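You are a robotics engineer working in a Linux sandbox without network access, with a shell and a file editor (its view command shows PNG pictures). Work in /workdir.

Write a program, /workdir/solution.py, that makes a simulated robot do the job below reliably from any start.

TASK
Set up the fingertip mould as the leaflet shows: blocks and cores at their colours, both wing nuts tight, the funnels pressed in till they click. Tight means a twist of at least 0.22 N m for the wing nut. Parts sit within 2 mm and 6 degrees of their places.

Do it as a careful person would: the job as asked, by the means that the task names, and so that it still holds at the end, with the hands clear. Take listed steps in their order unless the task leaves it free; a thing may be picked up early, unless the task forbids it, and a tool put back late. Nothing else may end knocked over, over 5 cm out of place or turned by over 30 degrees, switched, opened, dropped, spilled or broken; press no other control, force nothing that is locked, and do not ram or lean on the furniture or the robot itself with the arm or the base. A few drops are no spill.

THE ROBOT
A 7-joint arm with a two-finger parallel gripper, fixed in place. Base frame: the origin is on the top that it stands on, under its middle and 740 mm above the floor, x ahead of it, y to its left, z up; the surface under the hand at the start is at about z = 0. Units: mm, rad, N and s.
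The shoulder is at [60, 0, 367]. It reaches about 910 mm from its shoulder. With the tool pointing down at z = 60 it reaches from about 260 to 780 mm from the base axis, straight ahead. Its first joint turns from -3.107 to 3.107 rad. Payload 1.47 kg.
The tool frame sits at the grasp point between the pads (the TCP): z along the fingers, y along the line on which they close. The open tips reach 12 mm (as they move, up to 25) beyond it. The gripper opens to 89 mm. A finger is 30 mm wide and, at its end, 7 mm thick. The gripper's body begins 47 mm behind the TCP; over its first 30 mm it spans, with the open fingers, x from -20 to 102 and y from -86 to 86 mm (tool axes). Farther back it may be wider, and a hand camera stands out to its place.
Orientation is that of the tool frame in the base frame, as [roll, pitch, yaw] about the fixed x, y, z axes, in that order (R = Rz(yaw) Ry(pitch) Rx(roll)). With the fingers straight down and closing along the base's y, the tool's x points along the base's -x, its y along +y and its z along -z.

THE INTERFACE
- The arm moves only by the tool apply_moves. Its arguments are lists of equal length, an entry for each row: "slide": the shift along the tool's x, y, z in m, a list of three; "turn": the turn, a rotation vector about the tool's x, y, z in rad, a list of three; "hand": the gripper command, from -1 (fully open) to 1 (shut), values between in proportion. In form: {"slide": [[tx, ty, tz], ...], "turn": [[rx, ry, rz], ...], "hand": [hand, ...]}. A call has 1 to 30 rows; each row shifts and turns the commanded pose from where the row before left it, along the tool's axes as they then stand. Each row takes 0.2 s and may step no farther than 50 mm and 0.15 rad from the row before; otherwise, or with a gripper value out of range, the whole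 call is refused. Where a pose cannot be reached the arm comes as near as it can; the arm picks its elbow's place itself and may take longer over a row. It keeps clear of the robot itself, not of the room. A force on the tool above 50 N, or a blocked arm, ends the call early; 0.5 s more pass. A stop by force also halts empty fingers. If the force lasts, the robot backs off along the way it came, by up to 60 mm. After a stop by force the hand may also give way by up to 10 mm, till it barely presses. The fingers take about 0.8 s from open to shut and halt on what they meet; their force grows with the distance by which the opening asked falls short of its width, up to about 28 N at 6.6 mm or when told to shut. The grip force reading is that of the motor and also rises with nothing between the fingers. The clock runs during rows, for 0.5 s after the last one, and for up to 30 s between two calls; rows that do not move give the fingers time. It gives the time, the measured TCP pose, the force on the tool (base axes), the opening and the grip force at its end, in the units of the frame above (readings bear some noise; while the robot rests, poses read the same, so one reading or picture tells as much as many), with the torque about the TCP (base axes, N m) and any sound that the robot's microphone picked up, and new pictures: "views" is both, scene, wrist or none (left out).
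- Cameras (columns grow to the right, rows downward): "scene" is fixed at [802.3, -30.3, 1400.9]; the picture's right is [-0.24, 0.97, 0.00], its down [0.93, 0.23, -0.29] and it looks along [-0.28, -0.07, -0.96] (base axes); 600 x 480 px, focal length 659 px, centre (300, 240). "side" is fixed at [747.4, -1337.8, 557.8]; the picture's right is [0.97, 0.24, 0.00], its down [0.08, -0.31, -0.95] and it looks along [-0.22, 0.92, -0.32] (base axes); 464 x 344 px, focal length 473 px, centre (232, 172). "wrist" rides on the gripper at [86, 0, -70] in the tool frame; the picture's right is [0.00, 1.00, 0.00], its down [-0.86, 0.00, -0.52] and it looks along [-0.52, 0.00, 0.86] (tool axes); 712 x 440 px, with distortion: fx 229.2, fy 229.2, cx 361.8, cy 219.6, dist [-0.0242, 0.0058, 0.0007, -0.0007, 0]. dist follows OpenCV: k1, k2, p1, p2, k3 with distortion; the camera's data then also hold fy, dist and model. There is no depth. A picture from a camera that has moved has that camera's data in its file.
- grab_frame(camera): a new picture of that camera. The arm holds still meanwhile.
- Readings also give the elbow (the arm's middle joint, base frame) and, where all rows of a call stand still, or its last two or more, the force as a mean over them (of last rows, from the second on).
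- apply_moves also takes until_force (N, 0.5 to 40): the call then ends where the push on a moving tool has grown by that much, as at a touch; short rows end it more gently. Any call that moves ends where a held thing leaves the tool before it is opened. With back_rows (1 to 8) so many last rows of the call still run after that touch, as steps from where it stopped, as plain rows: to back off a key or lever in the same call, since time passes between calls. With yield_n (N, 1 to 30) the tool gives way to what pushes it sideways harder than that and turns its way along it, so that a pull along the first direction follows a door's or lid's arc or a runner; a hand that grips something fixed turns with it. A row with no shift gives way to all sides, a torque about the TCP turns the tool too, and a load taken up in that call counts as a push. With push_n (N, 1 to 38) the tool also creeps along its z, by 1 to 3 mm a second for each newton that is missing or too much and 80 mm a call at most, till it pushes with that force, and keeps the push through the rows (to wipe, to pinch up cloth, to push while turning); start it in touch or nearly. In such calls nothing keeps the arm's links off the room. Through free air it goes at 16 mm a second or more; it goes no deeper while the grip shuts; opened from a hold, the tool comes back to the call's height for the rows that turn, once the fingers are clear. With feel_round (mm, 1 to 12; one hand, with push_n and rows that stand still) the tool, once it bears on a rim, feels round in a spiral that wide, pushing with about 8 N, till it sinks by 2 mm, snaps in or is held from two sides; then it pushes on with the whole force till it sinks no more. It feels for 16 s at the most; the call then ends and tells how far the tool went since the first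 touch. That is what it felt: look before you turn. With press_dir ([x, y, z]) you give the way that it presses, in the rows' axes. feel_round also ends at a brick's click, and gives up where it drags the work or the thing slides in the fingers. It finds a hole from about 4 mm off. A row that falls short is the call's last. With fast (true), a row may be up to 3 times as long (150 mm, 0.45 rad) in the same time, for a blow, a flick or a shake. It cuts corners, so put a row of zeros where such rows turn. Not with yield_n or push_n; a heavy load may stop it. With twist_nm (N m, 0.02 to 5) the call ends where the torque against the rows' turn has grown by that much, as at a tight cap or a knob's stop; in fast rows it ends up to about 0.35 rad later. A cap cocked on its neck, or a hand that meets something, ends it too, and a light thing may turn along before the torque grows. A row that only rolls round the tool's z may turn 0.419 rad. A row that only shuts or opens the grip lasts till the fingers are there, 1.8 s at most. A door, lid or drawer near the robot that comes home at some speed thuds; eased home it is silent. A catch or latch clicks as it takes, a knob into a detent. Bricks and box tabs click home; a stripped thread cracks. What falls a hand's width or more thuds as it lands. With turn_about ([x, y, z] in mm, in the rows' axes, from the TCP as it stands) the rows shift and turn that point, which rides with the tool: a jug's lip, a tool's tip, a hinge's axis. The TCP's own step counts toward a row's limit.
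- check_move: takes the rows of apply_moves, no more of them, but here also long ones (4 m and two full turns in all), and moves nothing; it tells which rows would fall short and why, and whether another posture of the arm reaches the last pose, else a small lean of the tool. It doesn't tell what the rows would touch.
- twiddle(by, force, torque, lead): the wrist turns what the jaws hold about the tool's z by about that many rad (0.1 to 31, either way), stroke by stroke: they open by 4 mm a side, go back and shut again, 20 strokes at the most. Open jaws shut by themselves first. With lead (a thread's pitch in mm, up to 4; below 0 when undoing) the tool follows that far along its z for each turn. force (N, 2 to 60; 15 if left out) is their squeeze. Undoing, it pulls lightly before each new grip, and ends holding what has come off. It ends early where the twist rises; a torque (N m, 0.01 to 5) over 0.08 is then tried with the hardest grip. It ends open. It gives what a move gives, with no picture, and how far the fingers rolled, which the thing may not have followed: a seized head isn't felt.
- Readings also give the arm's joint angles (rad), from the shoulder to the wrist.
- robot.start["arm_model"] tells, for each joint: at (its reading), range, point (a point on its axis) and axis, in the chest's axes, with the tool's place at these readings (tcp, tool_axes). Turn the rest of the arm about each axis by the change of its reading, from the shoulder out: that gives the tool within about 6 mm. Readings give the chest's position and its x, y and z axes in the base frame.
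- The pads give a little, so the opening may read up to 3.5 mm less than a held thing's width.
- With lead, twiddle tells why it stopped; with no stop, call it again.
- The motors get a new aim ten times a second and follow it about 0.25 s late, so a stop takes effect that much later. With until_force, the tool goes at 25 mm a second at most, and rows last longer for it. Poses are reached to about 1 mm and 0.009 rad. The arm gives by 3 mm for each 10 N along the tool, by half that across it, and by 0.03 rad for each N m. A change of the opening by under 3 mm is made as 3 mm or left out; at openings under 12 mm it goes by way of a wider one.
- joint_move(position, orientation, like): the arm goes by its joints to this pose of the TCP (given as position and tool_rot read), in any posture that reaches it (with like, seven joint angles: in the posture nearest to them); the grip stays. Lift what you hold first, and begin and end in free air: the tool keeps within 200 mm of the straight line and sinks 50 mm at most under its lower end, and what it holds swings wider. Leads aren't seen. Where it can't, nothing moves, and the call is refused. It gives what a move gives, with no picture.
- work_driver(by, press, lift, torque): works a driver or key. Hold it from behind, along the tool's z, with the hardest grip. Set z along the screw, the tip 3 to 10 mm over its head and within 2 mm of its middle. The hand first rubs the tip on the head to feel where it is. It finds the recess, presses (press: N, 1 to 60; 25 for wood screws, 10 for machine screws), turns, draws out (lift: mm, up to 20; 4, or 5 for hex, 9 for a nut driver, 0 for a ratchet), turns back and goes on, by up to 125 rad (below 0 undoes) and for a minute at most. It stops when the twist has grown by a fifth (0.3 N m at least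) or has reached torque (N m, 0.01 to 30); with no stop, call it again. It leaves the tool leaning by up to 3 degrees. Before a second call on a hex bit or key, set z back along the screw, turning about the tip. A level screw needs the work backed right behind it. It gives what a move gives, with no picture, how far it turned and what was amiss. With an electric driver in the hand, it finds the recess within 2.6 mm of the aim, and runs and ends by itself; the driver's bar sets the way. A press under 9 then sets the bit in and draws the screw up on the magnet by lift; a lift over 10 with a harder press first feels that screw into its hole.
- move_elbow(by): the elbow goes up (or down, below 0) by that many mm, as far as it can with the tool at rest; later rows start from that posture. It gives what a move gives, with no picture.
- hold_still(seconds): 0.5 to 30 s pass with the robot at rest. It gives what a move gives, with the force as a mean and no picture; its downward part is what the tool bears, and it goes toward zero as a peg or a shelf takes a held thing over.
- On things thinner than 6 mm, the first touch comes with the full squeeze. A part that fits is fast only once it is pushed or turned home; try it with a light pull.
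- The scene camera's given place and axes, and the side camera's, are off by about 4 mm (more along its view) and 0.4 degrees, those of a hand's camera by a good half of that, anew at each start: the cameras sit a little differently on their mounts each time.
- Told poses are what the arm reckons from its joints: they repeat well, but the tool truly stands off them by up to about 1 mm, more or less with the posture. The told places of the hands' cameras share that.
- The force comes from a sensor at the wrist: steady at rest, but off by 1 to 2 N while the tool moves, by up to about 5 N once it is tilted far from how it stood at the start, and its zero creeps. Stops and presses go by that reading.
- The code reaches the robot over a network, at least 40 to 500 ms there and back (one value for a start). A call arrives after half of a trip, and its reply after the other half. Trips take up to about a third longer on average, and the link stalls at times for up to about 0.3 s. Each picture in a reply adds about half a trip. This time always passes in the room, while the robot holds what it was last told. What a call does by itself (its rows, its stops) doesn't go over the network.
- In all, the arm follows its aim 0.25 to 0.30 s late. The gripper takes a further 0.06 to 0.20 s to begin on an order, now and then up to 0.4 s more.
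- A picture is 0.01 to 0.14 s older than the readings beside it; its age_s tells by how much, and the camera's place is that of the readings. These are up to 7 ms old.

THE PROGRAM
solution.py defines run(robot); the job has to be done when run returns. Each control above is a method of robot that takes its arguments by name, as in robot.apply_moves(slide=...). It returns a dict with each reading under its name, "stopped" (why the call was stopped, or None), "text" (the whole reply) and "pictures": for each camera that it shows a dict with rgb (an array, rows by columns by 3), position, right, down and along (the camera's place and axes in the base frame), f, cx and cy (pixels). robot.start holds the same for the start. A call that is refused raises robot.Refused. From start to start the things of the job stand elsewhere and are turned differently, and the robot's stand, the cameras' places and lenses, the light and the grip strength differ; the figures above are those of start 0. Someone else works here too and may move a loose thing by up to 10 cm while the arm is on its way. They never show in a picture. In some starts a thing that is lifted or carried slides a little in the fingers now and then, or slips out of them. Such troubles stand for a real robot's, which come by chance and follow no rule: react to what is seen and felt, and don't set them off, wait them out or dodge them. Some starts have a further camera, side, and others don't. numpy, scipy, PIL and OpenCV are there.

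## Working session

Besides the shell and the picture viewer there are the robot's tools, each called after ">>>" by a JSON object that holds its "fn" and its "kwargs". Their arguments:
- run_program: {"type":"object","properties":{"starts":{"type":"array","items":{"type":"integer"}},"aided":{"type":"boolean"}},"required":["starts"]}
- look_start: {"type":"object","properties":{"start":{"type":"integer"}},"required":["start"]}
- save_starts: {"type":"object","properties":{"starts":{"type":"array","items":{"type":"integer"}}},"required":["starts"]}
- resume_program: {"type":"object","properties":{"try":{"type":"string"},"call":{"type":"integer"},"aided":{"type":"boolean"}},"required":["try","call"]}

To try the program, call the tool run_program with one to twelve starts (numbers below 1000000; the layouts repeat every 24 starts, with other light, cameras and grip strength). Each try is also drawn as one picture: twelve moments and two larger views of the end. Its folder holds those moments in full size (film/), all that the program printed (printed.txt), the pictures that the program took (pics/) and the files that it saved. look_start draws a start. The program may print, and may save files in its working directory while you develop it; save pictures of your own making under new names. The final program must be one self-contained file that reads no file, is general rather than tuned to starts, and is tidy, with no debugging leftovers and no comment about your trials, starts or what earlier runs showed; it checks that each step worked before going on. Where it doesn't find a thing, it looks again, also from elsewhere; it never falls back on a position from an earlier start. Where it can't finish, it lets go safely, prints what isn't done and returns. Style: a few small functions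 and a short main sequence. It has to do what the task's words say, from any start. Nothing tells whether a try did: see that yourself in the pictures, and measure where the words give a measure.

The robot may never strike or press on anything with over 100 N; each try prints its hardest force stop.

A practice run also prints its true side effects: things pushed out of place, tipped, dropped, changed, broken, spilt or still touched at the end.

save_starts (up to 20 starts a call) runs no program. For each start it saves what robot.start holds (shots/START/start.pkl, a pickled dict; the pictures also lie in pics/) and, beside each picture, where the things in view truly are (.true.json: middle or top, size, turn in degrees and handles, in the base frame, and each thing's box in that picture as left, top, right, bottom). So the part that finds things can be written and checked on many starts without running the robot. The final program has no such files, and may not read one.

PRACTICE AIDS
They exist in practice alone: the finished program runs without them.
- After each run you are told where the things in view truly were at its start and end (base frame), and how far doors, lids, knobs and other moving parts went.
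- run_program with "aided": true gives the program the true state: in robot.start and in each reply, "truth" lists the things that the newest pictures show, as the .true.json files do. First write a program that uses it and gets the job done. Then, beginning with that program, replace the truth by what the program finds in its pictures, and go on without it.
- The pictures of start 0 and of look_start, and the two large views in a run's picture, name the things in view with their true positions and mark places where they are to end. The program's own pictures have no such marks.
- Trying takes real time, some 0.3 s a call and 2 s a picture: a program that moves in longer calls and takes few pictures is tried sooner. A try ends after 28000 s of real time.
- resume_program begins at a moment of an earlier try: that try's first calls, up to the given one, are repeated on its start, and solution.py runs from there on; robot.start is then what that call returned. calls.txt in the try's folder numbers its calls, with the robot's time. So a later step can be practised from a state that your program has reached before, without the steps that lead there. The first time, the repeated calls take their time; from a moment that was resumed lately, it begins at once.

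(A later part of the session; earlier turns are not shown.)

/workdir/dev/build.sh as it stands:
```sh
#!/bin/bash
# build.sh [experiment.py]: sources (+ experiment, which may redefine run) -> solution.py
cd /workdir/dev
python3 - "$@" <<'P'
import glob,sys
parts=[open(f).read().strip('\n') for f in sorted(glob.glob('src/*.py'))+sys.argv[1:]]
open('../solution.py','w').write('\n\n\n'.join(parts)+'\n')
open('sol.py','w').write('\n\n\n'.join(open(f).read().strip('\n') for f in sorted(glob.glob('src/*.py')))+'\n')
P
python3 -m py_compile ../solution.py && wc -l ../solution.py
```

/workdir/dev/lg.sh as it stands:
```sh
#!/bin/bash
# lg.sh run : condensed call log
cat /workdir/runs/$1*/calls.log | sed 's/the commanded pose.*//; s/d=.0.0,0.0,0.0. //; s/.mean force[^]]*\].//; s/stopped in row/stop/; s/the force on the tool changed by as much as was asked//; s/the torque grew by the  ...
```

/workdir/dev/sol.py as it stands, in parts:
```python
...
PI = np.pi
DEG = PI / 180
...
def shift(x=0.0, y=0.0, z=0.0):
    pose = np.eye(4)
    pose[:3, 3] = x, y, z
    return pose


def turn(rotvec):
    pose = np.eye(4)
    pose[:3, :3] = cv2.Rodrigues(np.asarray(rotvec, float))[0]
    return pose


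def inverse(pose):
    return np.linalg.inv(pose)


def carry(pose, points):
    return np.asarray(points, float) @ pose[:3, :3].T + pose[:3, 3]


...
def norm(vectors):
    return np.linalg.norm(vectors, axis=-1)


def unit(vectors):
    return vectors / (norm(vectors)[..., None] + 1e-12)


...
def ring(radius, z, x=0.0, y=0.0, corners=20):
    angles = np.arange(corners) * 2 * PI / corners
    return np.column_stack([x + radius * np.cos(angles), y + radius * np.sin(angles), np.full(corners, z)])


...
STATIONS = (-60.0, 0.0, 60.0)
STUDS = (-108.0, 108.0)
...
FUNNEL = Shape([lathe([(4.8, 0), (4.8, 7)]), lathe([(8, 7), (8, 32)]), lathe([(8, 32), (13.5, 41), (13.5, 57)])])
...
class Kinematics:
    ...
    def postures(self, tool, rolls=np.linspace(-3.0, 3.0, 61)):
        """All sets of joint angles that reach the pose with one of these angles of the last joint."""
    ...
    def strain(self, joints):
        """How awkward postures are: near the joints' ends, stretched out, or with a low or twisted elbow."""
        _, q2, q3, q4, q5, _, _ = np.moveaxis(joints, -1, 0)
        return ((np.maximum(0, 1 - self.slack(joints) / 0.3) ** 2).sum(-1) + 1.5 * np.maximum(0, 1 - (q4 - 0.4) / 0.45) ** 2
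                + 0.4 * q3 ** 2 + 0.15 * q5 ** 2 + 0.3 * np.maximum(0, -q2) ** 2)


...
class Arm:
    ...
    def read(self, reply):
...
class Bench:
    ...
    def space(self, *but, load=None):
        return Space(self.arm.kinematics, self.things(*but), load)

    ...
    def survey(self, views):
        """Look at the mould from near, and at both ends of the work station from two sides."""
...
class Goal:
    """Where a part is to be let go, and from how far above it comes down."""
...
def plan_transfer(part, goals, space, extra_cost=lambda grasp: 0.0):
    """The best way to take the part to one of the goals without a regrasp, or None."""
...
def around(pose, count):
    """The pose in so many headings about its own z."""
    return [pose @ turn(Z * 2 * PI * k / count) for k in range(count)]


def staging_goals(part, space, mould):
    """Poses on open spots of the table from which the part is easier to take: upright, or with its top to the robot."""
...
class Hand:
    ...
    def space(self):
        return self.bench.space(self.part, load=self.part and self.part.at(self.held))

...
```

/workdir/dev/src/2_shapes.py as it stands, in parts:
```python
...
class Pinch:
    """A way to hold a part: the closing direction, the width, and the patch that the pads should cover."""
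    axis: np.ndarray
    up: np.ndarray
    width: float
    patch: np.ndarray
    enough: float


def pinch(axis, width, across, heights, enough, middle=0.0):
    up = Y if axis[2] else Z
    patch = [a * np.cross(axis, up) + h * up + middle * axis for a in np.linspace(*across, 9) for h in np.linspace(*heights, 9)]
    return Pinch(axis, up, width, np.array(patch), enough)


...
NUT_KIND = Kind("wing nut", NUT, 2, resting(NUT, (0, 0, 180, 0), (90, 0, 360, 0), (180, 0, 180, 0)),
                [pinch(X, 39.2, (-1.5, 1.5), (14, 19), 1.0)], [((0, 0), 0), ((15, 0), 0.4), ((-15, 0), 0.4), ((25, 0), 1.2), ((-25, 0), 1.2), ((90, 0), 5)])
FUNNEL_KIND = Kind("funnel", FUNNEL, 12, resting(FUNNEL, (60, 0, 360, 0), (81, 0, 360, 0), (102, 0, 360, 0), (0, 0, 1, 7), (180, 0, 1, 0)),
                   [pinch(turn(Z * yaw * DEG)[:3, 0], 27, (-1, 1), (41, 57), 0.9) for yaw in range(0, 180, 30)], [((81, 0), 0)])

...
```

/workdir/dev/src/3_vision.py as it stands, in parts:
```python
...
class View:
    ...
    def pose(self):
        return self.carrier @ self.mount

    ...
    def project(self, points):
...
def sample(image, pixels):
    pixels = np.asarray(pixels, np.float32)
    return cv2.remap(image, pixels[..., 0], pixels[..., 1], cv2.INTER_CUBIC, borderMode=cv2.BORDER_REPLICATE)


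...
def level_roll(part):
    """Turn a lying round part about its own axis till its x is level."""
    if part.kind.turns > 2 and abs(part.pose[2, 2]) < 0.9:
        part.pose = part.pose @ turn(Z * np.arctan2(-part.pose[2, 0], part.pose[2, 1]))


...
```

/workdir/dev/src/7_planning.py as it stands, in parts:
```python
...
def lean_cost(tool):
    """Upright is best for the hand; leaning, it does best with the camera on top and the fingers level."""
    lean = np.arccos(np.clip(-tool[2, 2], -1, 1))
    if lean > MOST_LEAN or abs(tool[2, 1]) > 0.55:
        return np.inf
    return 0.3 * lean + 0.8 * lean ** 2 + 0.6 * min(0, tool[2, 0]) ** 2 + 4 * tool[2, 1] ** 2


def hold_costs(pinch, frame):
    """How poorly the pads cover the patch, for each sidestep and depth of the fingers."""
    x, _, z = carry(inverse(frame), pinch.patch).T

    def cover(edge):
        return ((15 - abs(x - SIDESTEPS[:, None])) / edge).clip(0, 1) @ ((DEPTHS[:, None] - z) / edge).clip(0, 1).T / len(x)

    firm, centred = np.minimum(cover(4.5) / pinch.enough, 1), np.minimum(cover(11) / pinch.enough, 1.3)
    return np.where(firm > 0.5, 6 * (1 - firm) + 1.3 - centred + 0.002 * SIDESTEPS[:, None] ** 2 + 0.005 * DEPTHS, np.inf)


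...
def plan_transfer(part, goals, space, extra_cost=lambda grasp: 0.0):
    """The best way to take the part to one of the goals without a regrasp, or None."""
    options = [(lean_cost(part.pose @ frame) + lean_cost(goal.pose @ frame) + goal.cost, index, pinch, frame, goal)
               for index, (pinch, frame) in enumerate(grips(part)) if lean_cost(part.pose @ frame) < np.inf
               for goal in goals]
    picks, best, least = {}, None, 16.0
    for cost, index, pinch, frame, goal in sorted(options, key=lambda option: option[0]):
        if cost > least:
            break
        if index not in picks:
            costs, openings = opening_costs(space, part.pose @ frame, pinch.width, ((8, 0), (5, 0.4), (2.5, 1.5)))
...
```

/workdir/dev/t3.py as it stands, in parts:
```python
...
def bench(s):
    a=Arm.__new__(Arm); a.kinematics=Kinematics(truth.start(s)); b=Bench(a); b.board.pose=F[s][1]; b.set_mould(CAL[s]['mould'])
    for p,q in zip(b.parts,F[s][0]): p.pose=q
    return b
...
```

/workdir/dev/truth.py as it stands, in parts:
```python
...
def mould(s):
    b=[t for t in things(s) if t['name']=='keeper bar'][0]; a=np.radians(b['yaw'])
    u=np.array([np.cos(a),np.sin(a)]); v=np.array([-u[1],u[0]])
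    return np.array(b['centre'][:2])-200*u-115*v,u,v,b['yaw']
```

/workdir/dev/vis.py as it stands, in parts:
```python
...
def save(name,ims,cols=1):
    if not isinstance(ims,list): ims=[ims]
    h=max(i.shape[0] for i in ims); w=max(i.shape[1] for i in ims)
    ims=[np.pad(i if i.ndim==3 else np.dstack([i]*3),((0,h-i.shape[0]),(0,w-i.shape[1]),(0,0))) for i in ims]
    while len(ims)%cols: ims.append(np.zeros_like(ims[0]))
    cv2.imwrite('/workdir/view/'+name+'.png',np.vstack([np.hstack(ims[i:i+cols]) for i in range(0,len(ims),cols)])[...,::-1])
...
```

View /workdir/start0/pics/000_scene.png

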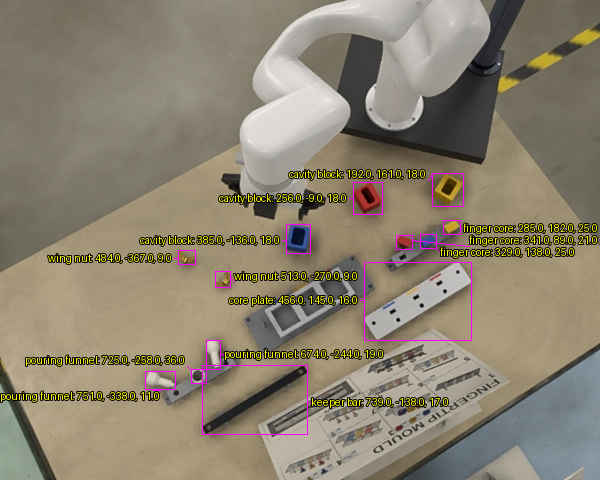

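```bash
cd /workdir/dev; cat > t6.py <<'E'
"why funnels fail"
from t3 import *
def one(s):
    b=bench(s); M=b.mould.pose
    for p,at in [(p,shift(x,0,8)) for p,x in zip(b.blocks,STATIONS)]+[(b.plate,shift(0,0,44))]+[(p,shift(x,-7,22)) for p,x in zip(b.cores,STATIONS)]+[(b.bar,shift(0,-7,64))]+[(p,shift(x,-7,81)) for p,x in zip(b.nuts,STUDS)]: p.pose=M@at
    out=''
    for f in b.funnels:
        if f.pose is None: out+=f'{s} missing\n'; continue
        level_roll(f); L=inverse(M)@f.pose; sh=b.arm.kinematics.shoulder
        goals=[Goal(g,25) for g in around(M@shift(0,14,45),12)]
        r=[]
        for sp in (b.space(f),b.space(*b.funnels)):
            pl=plan_transfer(f,goals,sp); st=plan_transfer(f,staging_goals(f,sp,b.mould),sp)
            r+=[pl and round(pl.cost,1),st and round(st.cost,1)]
        inward=unit((sh-f.middle)*[1,1,0])
        out+=f'{s} at {carry(L,FUNNEL.middle).round()} axis {L[:3,2].round(2)} reach {norm((f.middle-sh)[:2]):.0f} inward {f.pose[:3,2]@inward:.2f} {r}\n'
    print(out,end='',flush=True)
if __name__=='__main__': Pool(2).map(one,[int(a) for a in sys.argv[1:]] or range(24),1)
E
./build.sh; time OMP_NUM_THREADS=1 python3 t6.py | sed 's/np.float64//g' | sort -n -s -k1,1
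```

```text
1408 ../solution.py
0 at [350. -18.  12.] axis [ 0.66 -0.74  0.16] reach 769 inward -0.38 [None, None, None, None]
0 at [229.  -6.  19.] axis [-0.27 -0.94 -0.22] reach 660 inward 0.61 [(3.5), (1.1), (3.5), (1.1)]
0 at [276.  19.  36.] axis [-0. -0.  1.] reach 713 inward 0.00 [(0.4), (2.9), (0.4), (2.9)]
1 at [159.  64.  11.] axis [-0.99 -0.01  0.16] reach 206 inward -0.60 [None, None, None, None]
1 at [209.  75.  10.] axis [0.69 0.71 0.16] reach 171 inward 0.93 [None, (2.5), None, (2.5)]
1 missing
2 at [293. -90.  10.] axis [ 0.89 -0.42  0.17] reach 732 inward -0.80 [None, (1.5), None, (1.5)]
2 at [ 404. -142.   10.] axis [0.03 0.99 0.16] reach 835 inward -0.12 [None, None, None, None]
2 at [149.  88.  11.] axis [-0.86 -0.49  0.15] reach 653 inward 0.99 [None, (4.3), None, (4.3)]
3 at [  66. -160.   12.] axis [0.79 0.59 0.15] reach 448 inward -0.86 [(2.3), (0.5), (2.3), (0.5)]
3 at [276.  -7.  11.] axis [ 0.94 -0.32  0.15] reach 686 inward -0.79 [None, None, None, None]
3 missing
4 at [304. -74.  12.] axis [-0.81 -0.56  0.16] reach 259 inward -0.90 [None, None, (2.3), (0.9)]
4 at [166.  -3.  12.] axis [ 0.36 -0.92  0.17] reach 311 inward -0.13 [(2.4), (1.1), (2.4), (1.1)]
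4 at [304. -74.  12.] axis [-0.81 -0.56  0.16] reach 259 inward -0.90 [None, None, (2.3), (0.9)]
5 at [305. -29.  12.] axis [-0.81  0.56  0.16] reach 662 inward 0.58 [(5.7), (3.6), (5.7), (3.6)]
5 at [ 437. -129.    9.] axis [-0.33  0.93  0.14] reach 766 inward 0.18 [None, None, None, None]
5 at [175. -31.  11.] axis [-0.99 -0.1   0.13] reach 541 inward 0.94 [None, (1.1), None, (1.1)]
6 at [ 265. -118.   12.] axis [0.97 0.16 0.17] reach 694 inward -0.98 [None, (0.8), None, (0.8)]
6 at [177.  21.  12.] axis [ 0.12 -0.98  0.15] reach 633 inward 0.18 [(5.7), (6.9), (5.7), (6.9)]
6 at [ 371. -102.   12.] axis [-0.72  0.68  0.15] reach 801 inward 0.66 [(2.8), (2.9), (2.8), (2.9)]
7 at [ 121. -104.   11.] axis [-0.92 -0.35  0.16] reach 512 inward 0.98 [(2.3), (0.6), (2.3), (0.6)]
7 at [264.  61.  11.] axis [ 0.93 -0.32  0.18] reach 706 inward -0.70 [None, None, None, None]
7 at [ 403. -117.   12.] axis [-0.6   0.78  0.15] reach 784 inward 0.46 [None, None, None, None]
8 at [296.  76.  10.] axis [ 0.5  -0.85  0.15] reach 391 inward 0.43 [(4.0), (1.4), (4.0), (1.4)]
8 at [407. 125.  11.] axis [0.71 0.68 0.16] reach 497 inward -0.98 [(2.3), (1.2), (2.3), (1.2)]
8 at [237. -21.  11.] axis [-0.94  0.3   0.16] reach 278 inward 0.29 [None, None, None, None]
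9 at [274.  88.  11.] axis [ 0.91 -0.39  0.16] reach 389 inward -0.11 [(2.3), (1.2), (2.3), (1.2)]
9 at [365. -13.  11.] axis [ 0.1  -0.99  0.11] reach 371 inward 0.56 [(3.0), (1.0), (3.0), (1.0)]
9 at [153.   5.  12.] axis [-0.04  0.99  0.16] reach 266 inward -0.94 [None, None, None, None]
10 at [191.  63.  10.] axis [-0.15  0.97  0.17] reach 238 inward 0.43 [(4.0), (1.8), (4.0), (1.8)]
10 at [315. -17.  11.] axis [-0.78 -0.61  0.16] reach 226 inward -0.82 [(2.3), (1.4), (2.3), (1.4)]
10 at [ 410. -119.   12.] axis [-0.88  0.45  0.15] reach 317 inward 0.51 [(2.7), (0.7), (2.7), (0.7)]
11 at [161.  81.  11.] axis [ 0.03 -0.99  0.14] reach 391 inward 0.90 [None, (0.9), None, (0.9)]
11 at [263.  58.  11.] axis [-0.67  0.72  0.15] reach 334 inward -0.85 [None, None, None, None]
11 at [374. 211.  11.] axis [-0.73 -0.66  0.15] reach 481 inward 0.72 [(2.5), (1.1), (2.5), (1.1)]
12 at [297. 194.  10.] axis [-0.98  0.12  0.14] reach 494 inward 0.33 [None, (1.2), None, (1.2)]
12 at [211. -63.  12.] axis [-0.98  0.07  0.16] reach 228 inward 0.51 [None, (2.3), None, (2.3)]
12 at [264.  52.  12.] axis [-0.98  0.13  0.15] reach 353 inward 0.40 [None, None, None, None]
13 at [178.  29.  11.] axis [0.48 0.86 0.16] reach 270 inward 0.98 [None, None, None, None]
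13 at [ 379. -108.   11.] axis [0.52 0.84 0.15] reach 357 inward 0.78 [None, None, (2.9), (0.6)]
13 at [ 379. -108.   11.] axis [0.52 0.84 0.15] reach 357 inward 0.78 [None, None, (2.9), (0.6)]
14 at [229.  65.  12.] axis [ 0.97 -0.18  0.15] reach 691 inward -0.77 [None, (2.3), None, (2.3)]
14 at [295. -55.  11.] axis [ 0.46 -0.88  0.13] reach 705 inward -0.17 [None, (0.8), None, (0.8)]
14 at [184.  67.  12.] axis [0.44 0.88 0.18] reach 653 inward -0.83 [None, None, None, (0.8)]
15 at [267. -78.  10.] axis [-0.96  0.2   0.17] reach 648 inward 0.91 [(2.3), (0.7), (2.3), (0.7)]
15 at [ 246. -160.   11.] axis [-0.05  0.99  0.16] reach 617 inward -0.02 [(2.3), (0.7), (2.3), (0.7)]
15 at [120.  48.  15.] axis [ 0.13 -0.92  0.38] reach 549 inward 0.30 [None, (5.0), None, (5.0)]
16 at [187.  52.  12.] axis [-0.97  0.19  0.16] reach 648 inward 0.75 [(3.2), (0.8), (3.2), (0.8)]
16 at [318.  45.  11.] axis [0.97 0.18 0.17] reach 762 inward -0.96 [None, None, None, None]
16 at [274.  20.  36.] axis [-0.  0.  1.] reach 712 inward -0.00 [(0.4), (2.9), (0.4), (2.9)]
17 at [ 282. -114.   11.] axis [ 0.98 -0.06  0.18] reach 677 inward -0.94 [None, (0.8), None, (0.8)]
17 at [296. -39.  11.] axis [0.8  0.58 0.17] reach 711 inward -0.94 [None, (1.1), None, (1.1)]
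17 at [242.  -6.  19.] axis [ 0.4  -0.89 -0.19] reach 672 inward -0.02 [(4.0), (0.9), (4.0), (0.9)]
18 at [389. -70.  10.] axis [0.95 0.28 0.16] reach 322 inward 0.13 [(2.6), (0.7), (2.6), (0.7)]
18 at [290. -31.  11.] axis [-0.98  0.07  0.16] reach 283 inward -0.09 [(2.7), (0.9), (2.7), (0.9)]
18 at [169. -96.  12.] axis [-0.33  0.93  0.16] reach 383 inward 0.69 [(3.2), (0.6), (3.2), (0.6)]
19 at [201.  72.  11.] axis [ 0.82 -0.55  0.16] reach 628 inward -0.39 [(3.8), (1.6), (3.8), (1.6)]
19 at [ 339. -106.   12.] axis [0.68 0.72 0.15] reach 686 inward -0.83 [None, (0.7), None, (0.7)]
19 at [298. -11.  11.] axis [-0.93 -0.32  0.16] reach 676 inward 0.99 [(6.4), (5.6), (6.4), (5.6)]
20 at [195.  59.  11.] axis [-0.83 -0.54  0.16] reach 329 inward 0.80 [None, (2.7), None, (2.7)]
20 at [405.  51.  11.] axis [0.2  0.96 0.18] reach 443 inward -0.80 [(2.1), (1.1), (2.1), (1.1)]
20 at [235.  -6.  19.] axis [-0.11 -0.97 -0.23] reach 288 inward 0.87 [(6.2), (2.2), (6.2), (2.2)]
21 at [300.  65.  10.] axis [0.28 0.94 0.16] reach 186 inward 0.98 [None, (2.0), None, (2.0)]
21 at [186. -29.  10.] axis [ 0.9  -0.41  0.18] reach 316 inward 0.07 [(2.4), (0.8), (2.4), (0.8)]
21 at [326. -64.  10.] axis [-0.98 -0.07  0.16] reach 311 inward -0.11 [(2.4), (0.7), (2.4), (0.7)]
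22 at [153.  31.  12.] axis [0.18 0.97 0.15] reach 310 inward -0.88 [(2.3), (1.5), (2.3), (1.5)]
22 at [261. 168.  12.] axis [0.96 0.24 0.14] reach 436 inward -0.29 [(2.4), (1.3), (2.4), (1.3)]
22 at [275.  20.  38.] axis [0.   0.02 1.  ] reach 289 inward -0.02 [(0.6), (3.0), (0.6), (3.0)]
23 at [233. -73.  11.] axis [0.97 0.2  0.16] reach 641 inward -0.98 [None, (0.8), None, (0.8)]
23 at [296.  -1.  19.] axis [ 0.44 -0.86 -0.26] reach 725 inward -0.09 [None, None, None, None]
23 at [238.  56.  10.] axis [-0.79  0.59  0.16] reach 696 inward 0.43 [(2.3), (0.9), (2.3), (0.9)]
real	2m30.763s
user	4m36.892s
sys	0m0.071s
```

```bash
cd /workdir/dev; cat > t7.py <<'E'
from t3 import *
ims=[]
for s in map(int,sys.argv[1:]):
    b,V=survey(s); M=b.mould.pose; c=carry(M,[270,0,0])
    v=min(V[-4:],key=lambda v:norm((v.eye-c)[:2]))
    xs=np.arange(90,470,1.0); ys=np.arange(170,-170,-1.0)
    P=carry(M,np.stack(np.meshgrid(xs,ys,[10.]),-1)[:,:,0])
    im=np.clip(sample(v.rgb,v.project(P)),0,255).astype(np.uint8).copy()
    sh=carry(inverse(M),[60,0,0]); d=unit((sh-[270,0,0])[:2])
    cv2.arrowedLine(im,(40,300),(int(40+30*d[0]),int(300-30*d[1])),(255,0,0),2)
    cv2.putText(im,f'{s} r{norm((sh-[270,0,0])[:2]):.0f}',(5,20),0,0.6,(255,0,255),2)
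    ims.append(im)
vis.save('a',ims,4)
E
python3 t7.py 0 1 2 3 4 5 7 8 9 11 12 13
```

```text
(no output)
```

View /workdir/view/a.png

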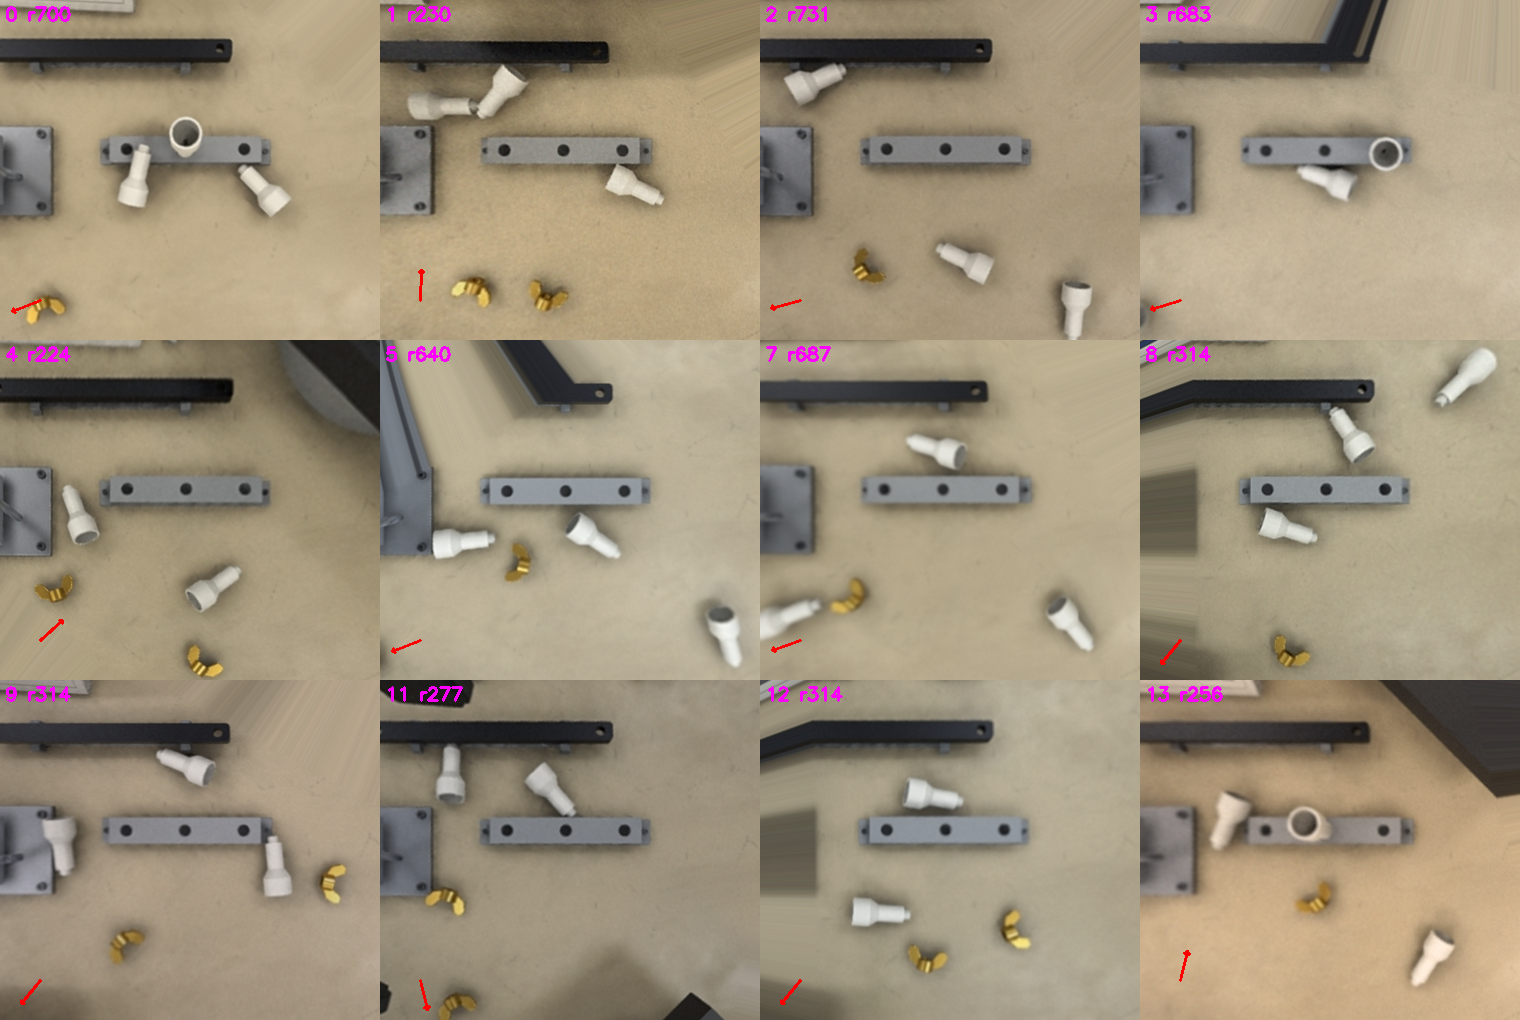

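```bash
cd /workdir/dev; python3 - <<'E'
import re
p='src/2_shapes.py'; s=open(p).read()
s=s.replace('''    patch: np.ndarray
    enough: float


def pinch(axis, width, across, heights, enough, middle=0.0):''','''    patch: np.ndarray
    enough: float
    cost: float


def pinch(axis, width, across, heights, enough, middle=0.0, cost=0.0):''')
s=s.replace("return Pinch(axis, up, width, np.array(patch), enough)","return Pinch(axis, up, width, np.array(patch), enough, cost)")
s=s.replace('''[pinch(X, 39.2, (-1.5, 1.5), (14, 19), 1.0)], [((0, 0), 0),''','''[pinch(X, 39.2, (-1.5, 1.5), (14, 19), 1.0), pinch(Z, 21.8, (-6, 6), (-1.5, 1.5), 0.9, 10.9, 2)],
                [((0, 0), 0),''')
s=s.replace('''[pinch(turn(Z * yaw * DEG)[:3, 0], 27, (-1, 1), (41, 57), 0.9) for yaw in range(0, 180, 30)], [((81, 0), 0)])''',
'''[pinch(axis, 27, (-1, 1), (41, 57), 0.9) for axis in ring(1, 0, corners=24)[:12]]
                   + [pinch(axis, 16, (-1, 1), (10, 28), 0.8, cost=1) for axis in ring(1, 0, corners=24)[[0, 1, -1]]]
                   + [pinch(Z, 57, (-3, 3), (-3, 3), 0.7, 28.5, 2)], [((81, 0), 0)])''')
open(p,'w').write(s)
p='src/7_planning.py'; s=open(p).read()
s=s.replace("lean_cost(goal.pose @ frame) + goal.cost, index","lean_cost(goal.pose @ frame) + goal.cost + pinch.cost, index")
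open(p,'w').write(s)
E
./build.sh; time OMP_NUM_THREADS=1 python3 t6.py 0 1 2 3 5 7 8 9 11 12 13 14 16 23| sed 's/np.float64//g' | sort -n -s -k1,1 | grep '\[None'
```

```text
1412 ../solution.py
0 at [350. -18.  12.] axis [ 0.66 -0.74  0.16] reach 769 inward -0.38 [None, (3.3), None, (3.3)]
1 at [159.  64.  11.] axis [-0.99 -0.01  0.16] reach 206 inward -0.60 [None, (3.8), None, (3.4)]
1 at [209.  75.  10.] axis [0.69 0.71 0.16] reach 171 inward 0.93 [None, (2.5), None, (2.5)]
2 at [293. -90.  10.] axis [ 0.89 -0.42  0.17] reach 732 inward -0.80 [None, (1.5), None, (1.5)]
2 at [ 404. -142.   10.] axis [0.03 0.99 0.16] reach 835 inward -0.12 [None, None, None, None]
2 at [149.  88.  11.] axis [-0.86 -0.49  0.15] reach 653 inward 0.99 [None, (3.2), None, (3.2)]
3 at [276.  -7.  11.] axis [ 0.94 -0.32  0.15] reach 686 inward -0.79 [None, (4.5), None, (3.9)]
5 at [ 437. -129.    9.] axis [-0.33  0.93  0.14] reach 766 inward 0.18 [None, (4.3), None, (4.3)]
5 at [175. -31.  11.] axis [-0.99 -0.1   0.13] reach 541 inward 0.94 [None, (1.1), None, (1.1)]
7 at [264.  61.  11.] axis [ 0.93 -0.32  0.18] reach 706 inward -0.70 [None, (2.6), None, (2.6)]
8 at [237. -21.  11.] axis [-0.94  0.3   0.16] reach 278 inward 0.29 [None, (2.7), None, (2.7)]
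11 at [161.  81.  11.] axis [ 0.03 -0.99  0.14] reach 391 inward 0.90 [None, (0.9), None, (0.9)]
12 at [297. 194.  10.] axis [-0.98  0.12  0.14] reach 494 inward 0.33 [None, (1.2), None, (1.2)]
13 at [ 379. -108.   11.] axis [0.52 0.84 0.15] reach 357 inward 0.78 [None, None, (2.9), (0.6)]
13 at [ 379. -108.   11.] axis [0.52 0.84 0.15] reach 357 inward 0.78 [None, None, (2.9), (0.6)]
14 at [229.  65.  12.] axis [ 0.97 -0.18  0.15] reach 691 inward -0.77 [None, (2.3), None, (2.1)]
14 at [295. -55.  11.] axis [ 0.46 -0.88  0.13] reach 705 inward -0.17 [None, (0.8), None, (0.8)]
14 at [184.  67.  12.] axis [0.44 0.88 0.18] reach 653 inward -0.83 [None, (2.3), None, (0.8)]
16 at [318.  45.  11.] axis [0.97 0.18 0.17] reach 762 inward -0.96 [None, None, None, None]
23 at [233. -73.  11.] axis [0.97 0.2  0.16] reach 641 inward -0.98 [None, (0.8), None, (0.8)]
23 at [296.  -1.  19.] axis [ 0.44 -0.86 -0.26] reach 725 inward -0.09 [None, (3.5), None, (3.5)]
real	3m2.528s
user	5m42.289s
sys	0m0.133s
```

```bash
cd /workdir/dev; cat > t8.py <<'E'
from t3 import *
K=bench(0).arm.kinematics
for name,R in (('cam top',lambda l: turn(Y*(PI-l))),('cam under',lambda l: turn(Y*(PI-l))@turn(Z*PI)),('side',lambda l: turn(Y*(PI-l))@turn(Z*PI/2))):
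  for l in (0,10,20,30,40,50,60):
    rs=[r for r in range(600,1000,5) if len(K.postures(shift(60+r,0,25)@R(l*DEG)))]
    ok=[r for r in rs if K.strain(K.postures(shift(60+r,0,25)@R(l*DEG))).min()<1.5]
    print(name,l,(max(rs),max(ok,default=0)),round(R(l*DEG)[2,0],2),end='; ')
  print()
E
python3 t8.py
```

```text
cam top 0 (715, 715) -0.0; cam top 10 (755, 750) -0.17; cam top 20 (785, 785) -0.34; cam top 30 (815, 810) -0.5; cam top 40 (830, 830) -0.64; cam top 50 (835, 835) -0.77; cam top 60 (830, 830) -0.87; 
cam under 0 (715, 715) 0.0; cam under 10 (755, 755) 0.17; cam under 20 (790, 790) 0.34; cam under 30 (815, 815) 0.5; cam under 40 (830, 830) 0.64; cam under 50 (840, 840) 0.77; cam under 60 (835, 835) 0.87; 
side 0 (715, 715) -0.0; side 10 (755, 755) -0.0; side 20 (790, 790) -0.0; side 30 (815, 815) -0.0; side 40 (830, 830) -0.0; side 50 (840, 840) -0.0; side 60 (835, 835) -0.0; 
```

```bash
cd /workdir/dev; sed -i 's/np.where(firm > 0.5, /np.where(firm > 0.3, /' src/7_planning.py; ./build.sh; time OMP_NUM_THREADS=1 python3 t6.py 2 16| sed 's/np.float64//g' | sort -n -s -k1,1 | grep '\[None'
cat > t8.py <<'E'
from t3 import *
for s in (1,4,11,16,20,22):
    b=bench(s); M=b.mould.pose; sh=b.arm.kinematics.shoulder
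    for p in ([b.bar] if s==1 else b.nuts if s in(11,16) else b.cores):
        L=inverse(M)@p.pose
        print(s,p.name,carry(L,p.shape.middle).round(),'x',L[:3,0].round(2),'z',L[:3,2].round(2),'reach',norm((p.middle-sh)[:2]).round())
ims=[]
for s,c in ((4,(-285,0)),(20,(-285,0)),(22,(-285,0)),(16,(200,-50))):
    b,V=survey(s); M=b.mould.pose
    v=min(V[-4:],key=lambda v:norm((v.eye-carry(M,[*c,0]))[:2]))
    xs=np.arange(-170,170,0.8)+c[0]; ys=np.arange(130,-130,-0.8)+c[1]
    P=carry(M,np.stack(np.meshgrid(xs,ys,[10.]),-1)[:,:,0])
    im=np.clip(sample(v.rgb,v.project(P)),0,255).astype(np.uint8).copy()
    sh=carry(inverse(M),[60,0,0]); d=unit((sh-[*c,0])[:2])
    cv2.arrowedLine(im,(40,280),(int(40+30*d[0]),int(280-30*d[1])),(255,0,0),2)
    cv2.putText(im,f'{s} r{norm((sh-[*c,0])[:2]):.0f}',(5,20),0,0.6,(255,0,255),2)
    ims.append(im)
vis.save('a',ims,2)
E
python3 t8.py
```

```text
1412 ../solution.py
2 at [293. -90.  10.] axis [ 0.89 -0.42  0.17] reach 732 inward -0.80 [None, (1.5), None, (1.5)]
2 at [ 404. -142.   10.] axis [0.03 0.99 0.16] reach 835 inward -0.12 [None, None, None, None]
16 at [318.  45.  11.] axis [0.97 0.18 0.17] reach 762 inward -0.96 [None, None, None, None]
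1 keeper bar [199. 116.  16.] x [ 1. -0. -0.] z [ 0.   -0.03  1.  ] reach 141.0
4 red core [-38. -92.  21.] x [ 0.09 -1.   -0.  ] z [-0.   -0.01  1.  ] reach 533.0
4 yellow core [-318.  -91.   21.] x [ 0.98  0.2  -0.01] z [0.01 0.   1.  ] reach 793.0
4 blue core [-222.   41.   20.] x [-0.01 -1.    0.  ] z [-0.  0.  1.] reach 669.0
11 wing nut [ 164. -154.    8.] x [ 0.9   0.43 -0.01] z [ 0.43 -0.9   0.01] reach 207.0
11 wing nut [156. -48.   8.] x [ 0.89 -0.35 -0.3 ] z [-0.37 -0.93  0.  ] reach 285.0
16 wing nut [ 114. -133.    8.] x [ 0.04  1.   -0.  ] z [ 1.   -0.04  0.01] reach 509.0
16 wing nut [153. -14.   8.] x [-0.85  0.44  0.29] z [ 0.46  0.89 -0.01] reach 587.0
20 red core [-130.  -79.   20.] x [-0.87  0.5   0.  ] z [0.01 0.   1.  ] reach 270.0
20 yellow core [-278.  180.   22.] x [-0.32 -0.95 -0.01] z [-0.   -0.01  1.  ] reach 559.0
20 blue core [-286.   56.    9.] x [-1.    0.04  0.01] z [0.04 0.98 0.17] reach 476.0
22 red core [-173.   16.   21.] x [-0.43 -0.9  -0.  ] z [-0.01 -0.    1.  ] reach 499.0
22 yellow core [-275.  212.   21.] x [ 0.22 -0.98 -0.  ] z [ 0. -0.  1.] reach 702.0
22 blue core [-240.   55.   12.] x [ 0.14  0.22 -0.97] z [0.58 0.77 0.26] reach 576.0
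real	0m49.395s
user	1m11.898s
sys	0m0.068s
```

View /workdir/view/a.png

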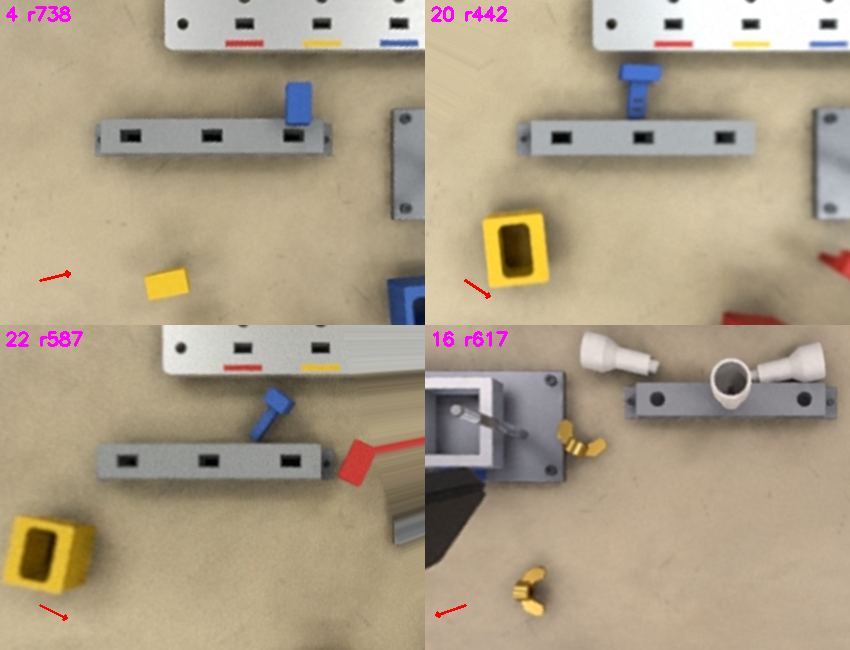

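```bash
cd /workdir/dev; ./lg.sh 030 | grep -n '' | sed -n '1,400p' | awk -F: '$1>=20' | grep -v 'fit\|joint' | sed -n '1,32p' | cut -c1-150; echo ...; ./lg.sh 030 | grep -B2 -A2 'twist_nm=0.\(15\|32\)' | cut -c1-150 | head -60
```

```text
22:16 until_force=20 n=5 d=[35,0,-28.3] h=1.0 -> [364.3,-230,74.3] [1.4,-0.1,0.3] [0,0.19,0.1] 26.9 
27:21 n=1 h=1.0 -> [335.6,87.1,125] [0.4,0,0.1] [0.01,0.03,-0.01] 26.9 []
31:22 n=1 d=[5.3,0.2,7.7] h=1.0 -> [336,87.1,115.5] [0.4,0,0.1] [0,0.02,-0.01] 26.9 
32:23 until_force=10 n=1 d=[2,0,3.5] h=1.0 -> [336.5,87.6,111.4] [0.3,0.2,0] [-0.03,0.03,0.01] 26.9 
33:24 until_force=6 n=7 d=[5,0,8.7] h=1.0 -> [336.6,87.6,103.1] [0.1,-0.2,0.9] [0.02,0.04,-0.03] 26.9 ["stop 7: ; 
34:  # height 1.613325751543158
35:25 n=1 h=1.0 -> [336.6,87.6,103.1] [0.1,-0.1,0.7] [0.02,0.02,-0.02] 26.9 []
36:  # ([303, 80, 69], 90, 0, [64, 74]) ([325, 81, 75], 19, 0, [46, 103])
37:26 n=1 h=0.17 -> [336.6,87.6,103.1] [0.3,-0.1,0.2] [0.02,0.03,-0.02] 36.8 []
38:27 n=4 d=[0,0,-60] h=0.17 -> [362,102.4,155] [0.2,-0.3,0.1] [0.04,0.02,-0.02] 36.8 
39:28 n=1 h=0.17 -> [362.1,102.3,154.8] [0.2,-0.2,0.1] [0.02,0.02,-0.02] 36.8 []
40:  # ([303, 80, 69], 90, 0, [64, 74]) ([325, 81, 75], 19, 0, [46, 103])
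41:29 n=1 h=1.0 -> [362.1,102.3,154.7] [0.2,-0.1,0.1] [0.01,0.03,-0.02] 0.0 []
43:31 n=2 d=[0,0,48] h=1.0 -> [323.6,80.2,138] [0.8,-0.1,0.3] [0.02,0.12,0.01] 0.0 
44:32 until_force=3 n=11 d=[0,0,15] h=1.0 -> [323.8,80.5,127.6] [0.6,-0.1,0.8] [0,0.12,0.01] 0.0 ["stop 10: ; 
45:33 n=1 h=1.0 -> [323.8,80.5,127.6] [0.8,-0.2,0.7] [0,0.14,0] 0.0 []
46:  # ([303, 80, 69], 90, 0, [64, 74]) ([325, 80, 75], 19, 0, [46, 103])
47:34 n=1 d=[0,0,1] h=1.0 -> [323.9,80.5,127.5] [-0.1,-0.3,3.1] [-0.01,0.16,0.01] 0.0 
48:35 n=1 d=[0,0,1] h=1.0 -> [324.1,80.6,127.5] [-1.1,-0.5,6.1] [-0.02,0.22,0.01] 0.0 
49:36 n=1 d=[0,0,1] h=1.0 -> [324.3,80.7,127.5] [-2.1,-0.8,9] [-0.03,0.28,0] 0.0 
50:37 n=1 d=[0,0,1] h=1.0 -> [324.4,80.3,127.4] [-2.9,-0.1,11.6] [0.02,0.33,0.01] 0.0 
51:38 n=1 d=[0,0,1] h=1.0 -> [324.4,80.9,127.3] [-2.9,-1.5,14.3] [-0.03,0.36,-0.01] 0.0 
52:39 n=1 d=[0,0,1] h=1.0 -> [324.8,80.6,127.3] [-4.4,-0.6,17.5] [-0.01,0.42,0.01] 0.0 
53:40 n=1 d=[0,0,1] h=1.0 -> [324.8,80.8,127.2] [-4.6,-1,19.8] [-0.01,0.44,0] 0.0 
54:41 n=1 d=[0,0,1] h=1.0 -> [325,81.1,127.3] [-5.2,-1,22.4] [-0.01,0.47,-0.01] 0.0 
55:42 n=1 d=[0,0,1] h=1.0 -> [325.5,81.7,127.1] [-6,-0.7,24.9] [0,0.5,-0.02] 0.0 
56:43 n=1 d=[0,0,1] h=1.0 -> [325.6,81.6,127.1] [-6,-0.5,25.1] [0.01,0.52,0.01] 0.0 
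57:44 n=1 d=[0,0,1] h=1.0 -> [324.7,81.2,126.3] [-8.2,-1.8,27.8] [-0.03,0.49,0] 0.0 ['heard: snap']
58:45 n=1 d=[0,0,1] h=1.0 -> [324.8,81.2,126.2] [-10.8,-1.7,32.7] [-0.03,0.55,-0.01] 0.0 
59:46 n=1 d=[0,0,1] h=1.0 -> [324.7,81.3,126.2] [-10.2,-3.5,35] [-0.07,0.56,0.02] 0.0 
60:47 n=1 d=[0,0,1] h=1.0 -> [324.8,81.2,126.2] [-12.7,-2.4,38.8] [-0.07,0.63,-0.01] 0.0 
61:48 n=1 h=1.0 -> [324.9,81.2,126.2] [-12.8,-2.4,38.8] [-0.06,0.62,-0.01] 0.0 []
...
242 n=1 h=-0.15 -> [303,-27.6,103.2] [0.5,0,0] [-0.01,0.06,0] 50.9 
243 n=1 h=1.0 -> [303,-27.6,103.2] [0.6,0,-0.1] [-0.02,0.06,0.01] 16.8 []
244 twist_nm=0.15 n=22 h=1.0 t=[0,0,1.28] -> [303,-27.7,103] [0.9,0.3,-0.1] [-0.01,0.06,-0.06] 16.8 ['stop 17: ; 
  # turned 0.9330000000000003
245 n=1 h=1.0 -> [303,-27.7,103] [0.2,0.1,0.7] [0.02,0.06,-0.02] 16.8 []
--
253 twist_nm=0.2 n=8 h=-0.15 t=[0,0,-3.14] -> [302.8,187.7,102.6] [0.5,0.1,0] [-0.03,0.07,-0.01] 50.9 
254 n=1 h=1.0 -> [302.9,188.1,102.6] [0.8,0,0.2] [-0.06,0.06,0] 16.8 []
255 twist_nm=0.32 n=30 h=1.0 t=[0,0,1.79] -> [303.3,187.9,102] [1.5,0.6,-0.5] [0,0.02,0.12] 16.8 
  # turned 1.79
256 n=1 h=-0.15 -> [303.1,187.7,103.1] [0.5,-0.3,-0.1] [0.04,0.07,0.01] 50.9 []
257 n=1 h=-0.15 -> [303.1,187.7,103.1] [0.3,-0.2,0] [0.03,0.04,0] 50.9 []
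258 n=1 h=1.0 -> [303.1,187.7,103.1] [0.5,-0.1,0] [-0.02,0.07,0.04] 16.8 []
259 twist_nm=0.32 n=16 h=1.0 t=[0,0,0.94] -> [302.8,188,102.9] [0.3,0.5,0] [-0.06,0.02,-0.07] 16.0 ['stop 16: ; 
  # turned 0.8930000000000002
260 n=1 h=1.0 -> [302.8,188,102.9] [0.4,0.1,0] [-0.02,0.06,-0.04] 16.0 []
--
263 twist_nm=0.2 n=8 h=-0.15 t=[0,0,-3.14] -> [302.7,188.3,102.7] [0.4,0.1,-0.3] [-0.02,0.05,0] 51.2 
264 n=1 h=1.0 -> [302.7,188.1,102.6] [0.4,-0.2,-0.2] [0.17,0.11,0.04] 16.0 []
265 twist_nm=0.32 n=30 h=1.0 t=[0,0,1.79] -> [302.8,188.1,102.6] [0,0.1,0.1] [0,0.11,-0.22] 16.0 ['stop 3: ; 
  # turned 0.0470000000000006
266 n=1 h=1.0 -> [302.8,188.1,102.6] [-0.3,-0.6,0.7] [0.05,0.11,-0.13] 16.0 []
--
273 n=1 h=-0.15 -> [303,-27.6,102.9] [0.5,-0.3,0.1] [0.05,0.06,-0.02] 51.2 []
274 n=1 h=1.0 -> [302.8,-27.5,102.8] [0.1,0.5,0.5] [-0.02,0.05,-0.02] 16.8 []
275 twist_nm=0.32 n=30 h=1.0 t=[0,0,1.79] -> [302.8,-27.8,102.7] [0.2,-0.1,0.4] [0.01,0.1,-0.23] 16.0 ['stop 8: ; 
  # turned 0.3909999999999998
276 n=1 h=1.0 -> [302.9,-27.7,102.7] [0.3,-0.7,-0.1] [-0.02,-0.02,-0.18] 16.0 []
--
278 n=1 d=[0,0,-0.1] h=-0.15 -> [302.7,-27.7,102.5] [0.5,-0.2,0.1] [0.03,0.07,0] 51.2 
279 n=1 h=1.0 -> [302.9,-27.7,102.6] [0.9,-0.5,0.4] [0,0.12,-0.03] 16.0 []
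280 twist_nm=0.32 n=30 h=1.0 t=[0,0,1.79] -> [302.8,-27.9,102.6] [0.2,-0.2,0.4] [-0.06,-0.01,-0.15] 16.0 ['stop 3: ; 
  # turned 0.037000000000000144
281 n=1 h=1.0 -> [302.8,-27.9,102.5] [0.1,-0.1,-0.1] [-0.07,-0.02,-0.14] 16.0 []
```

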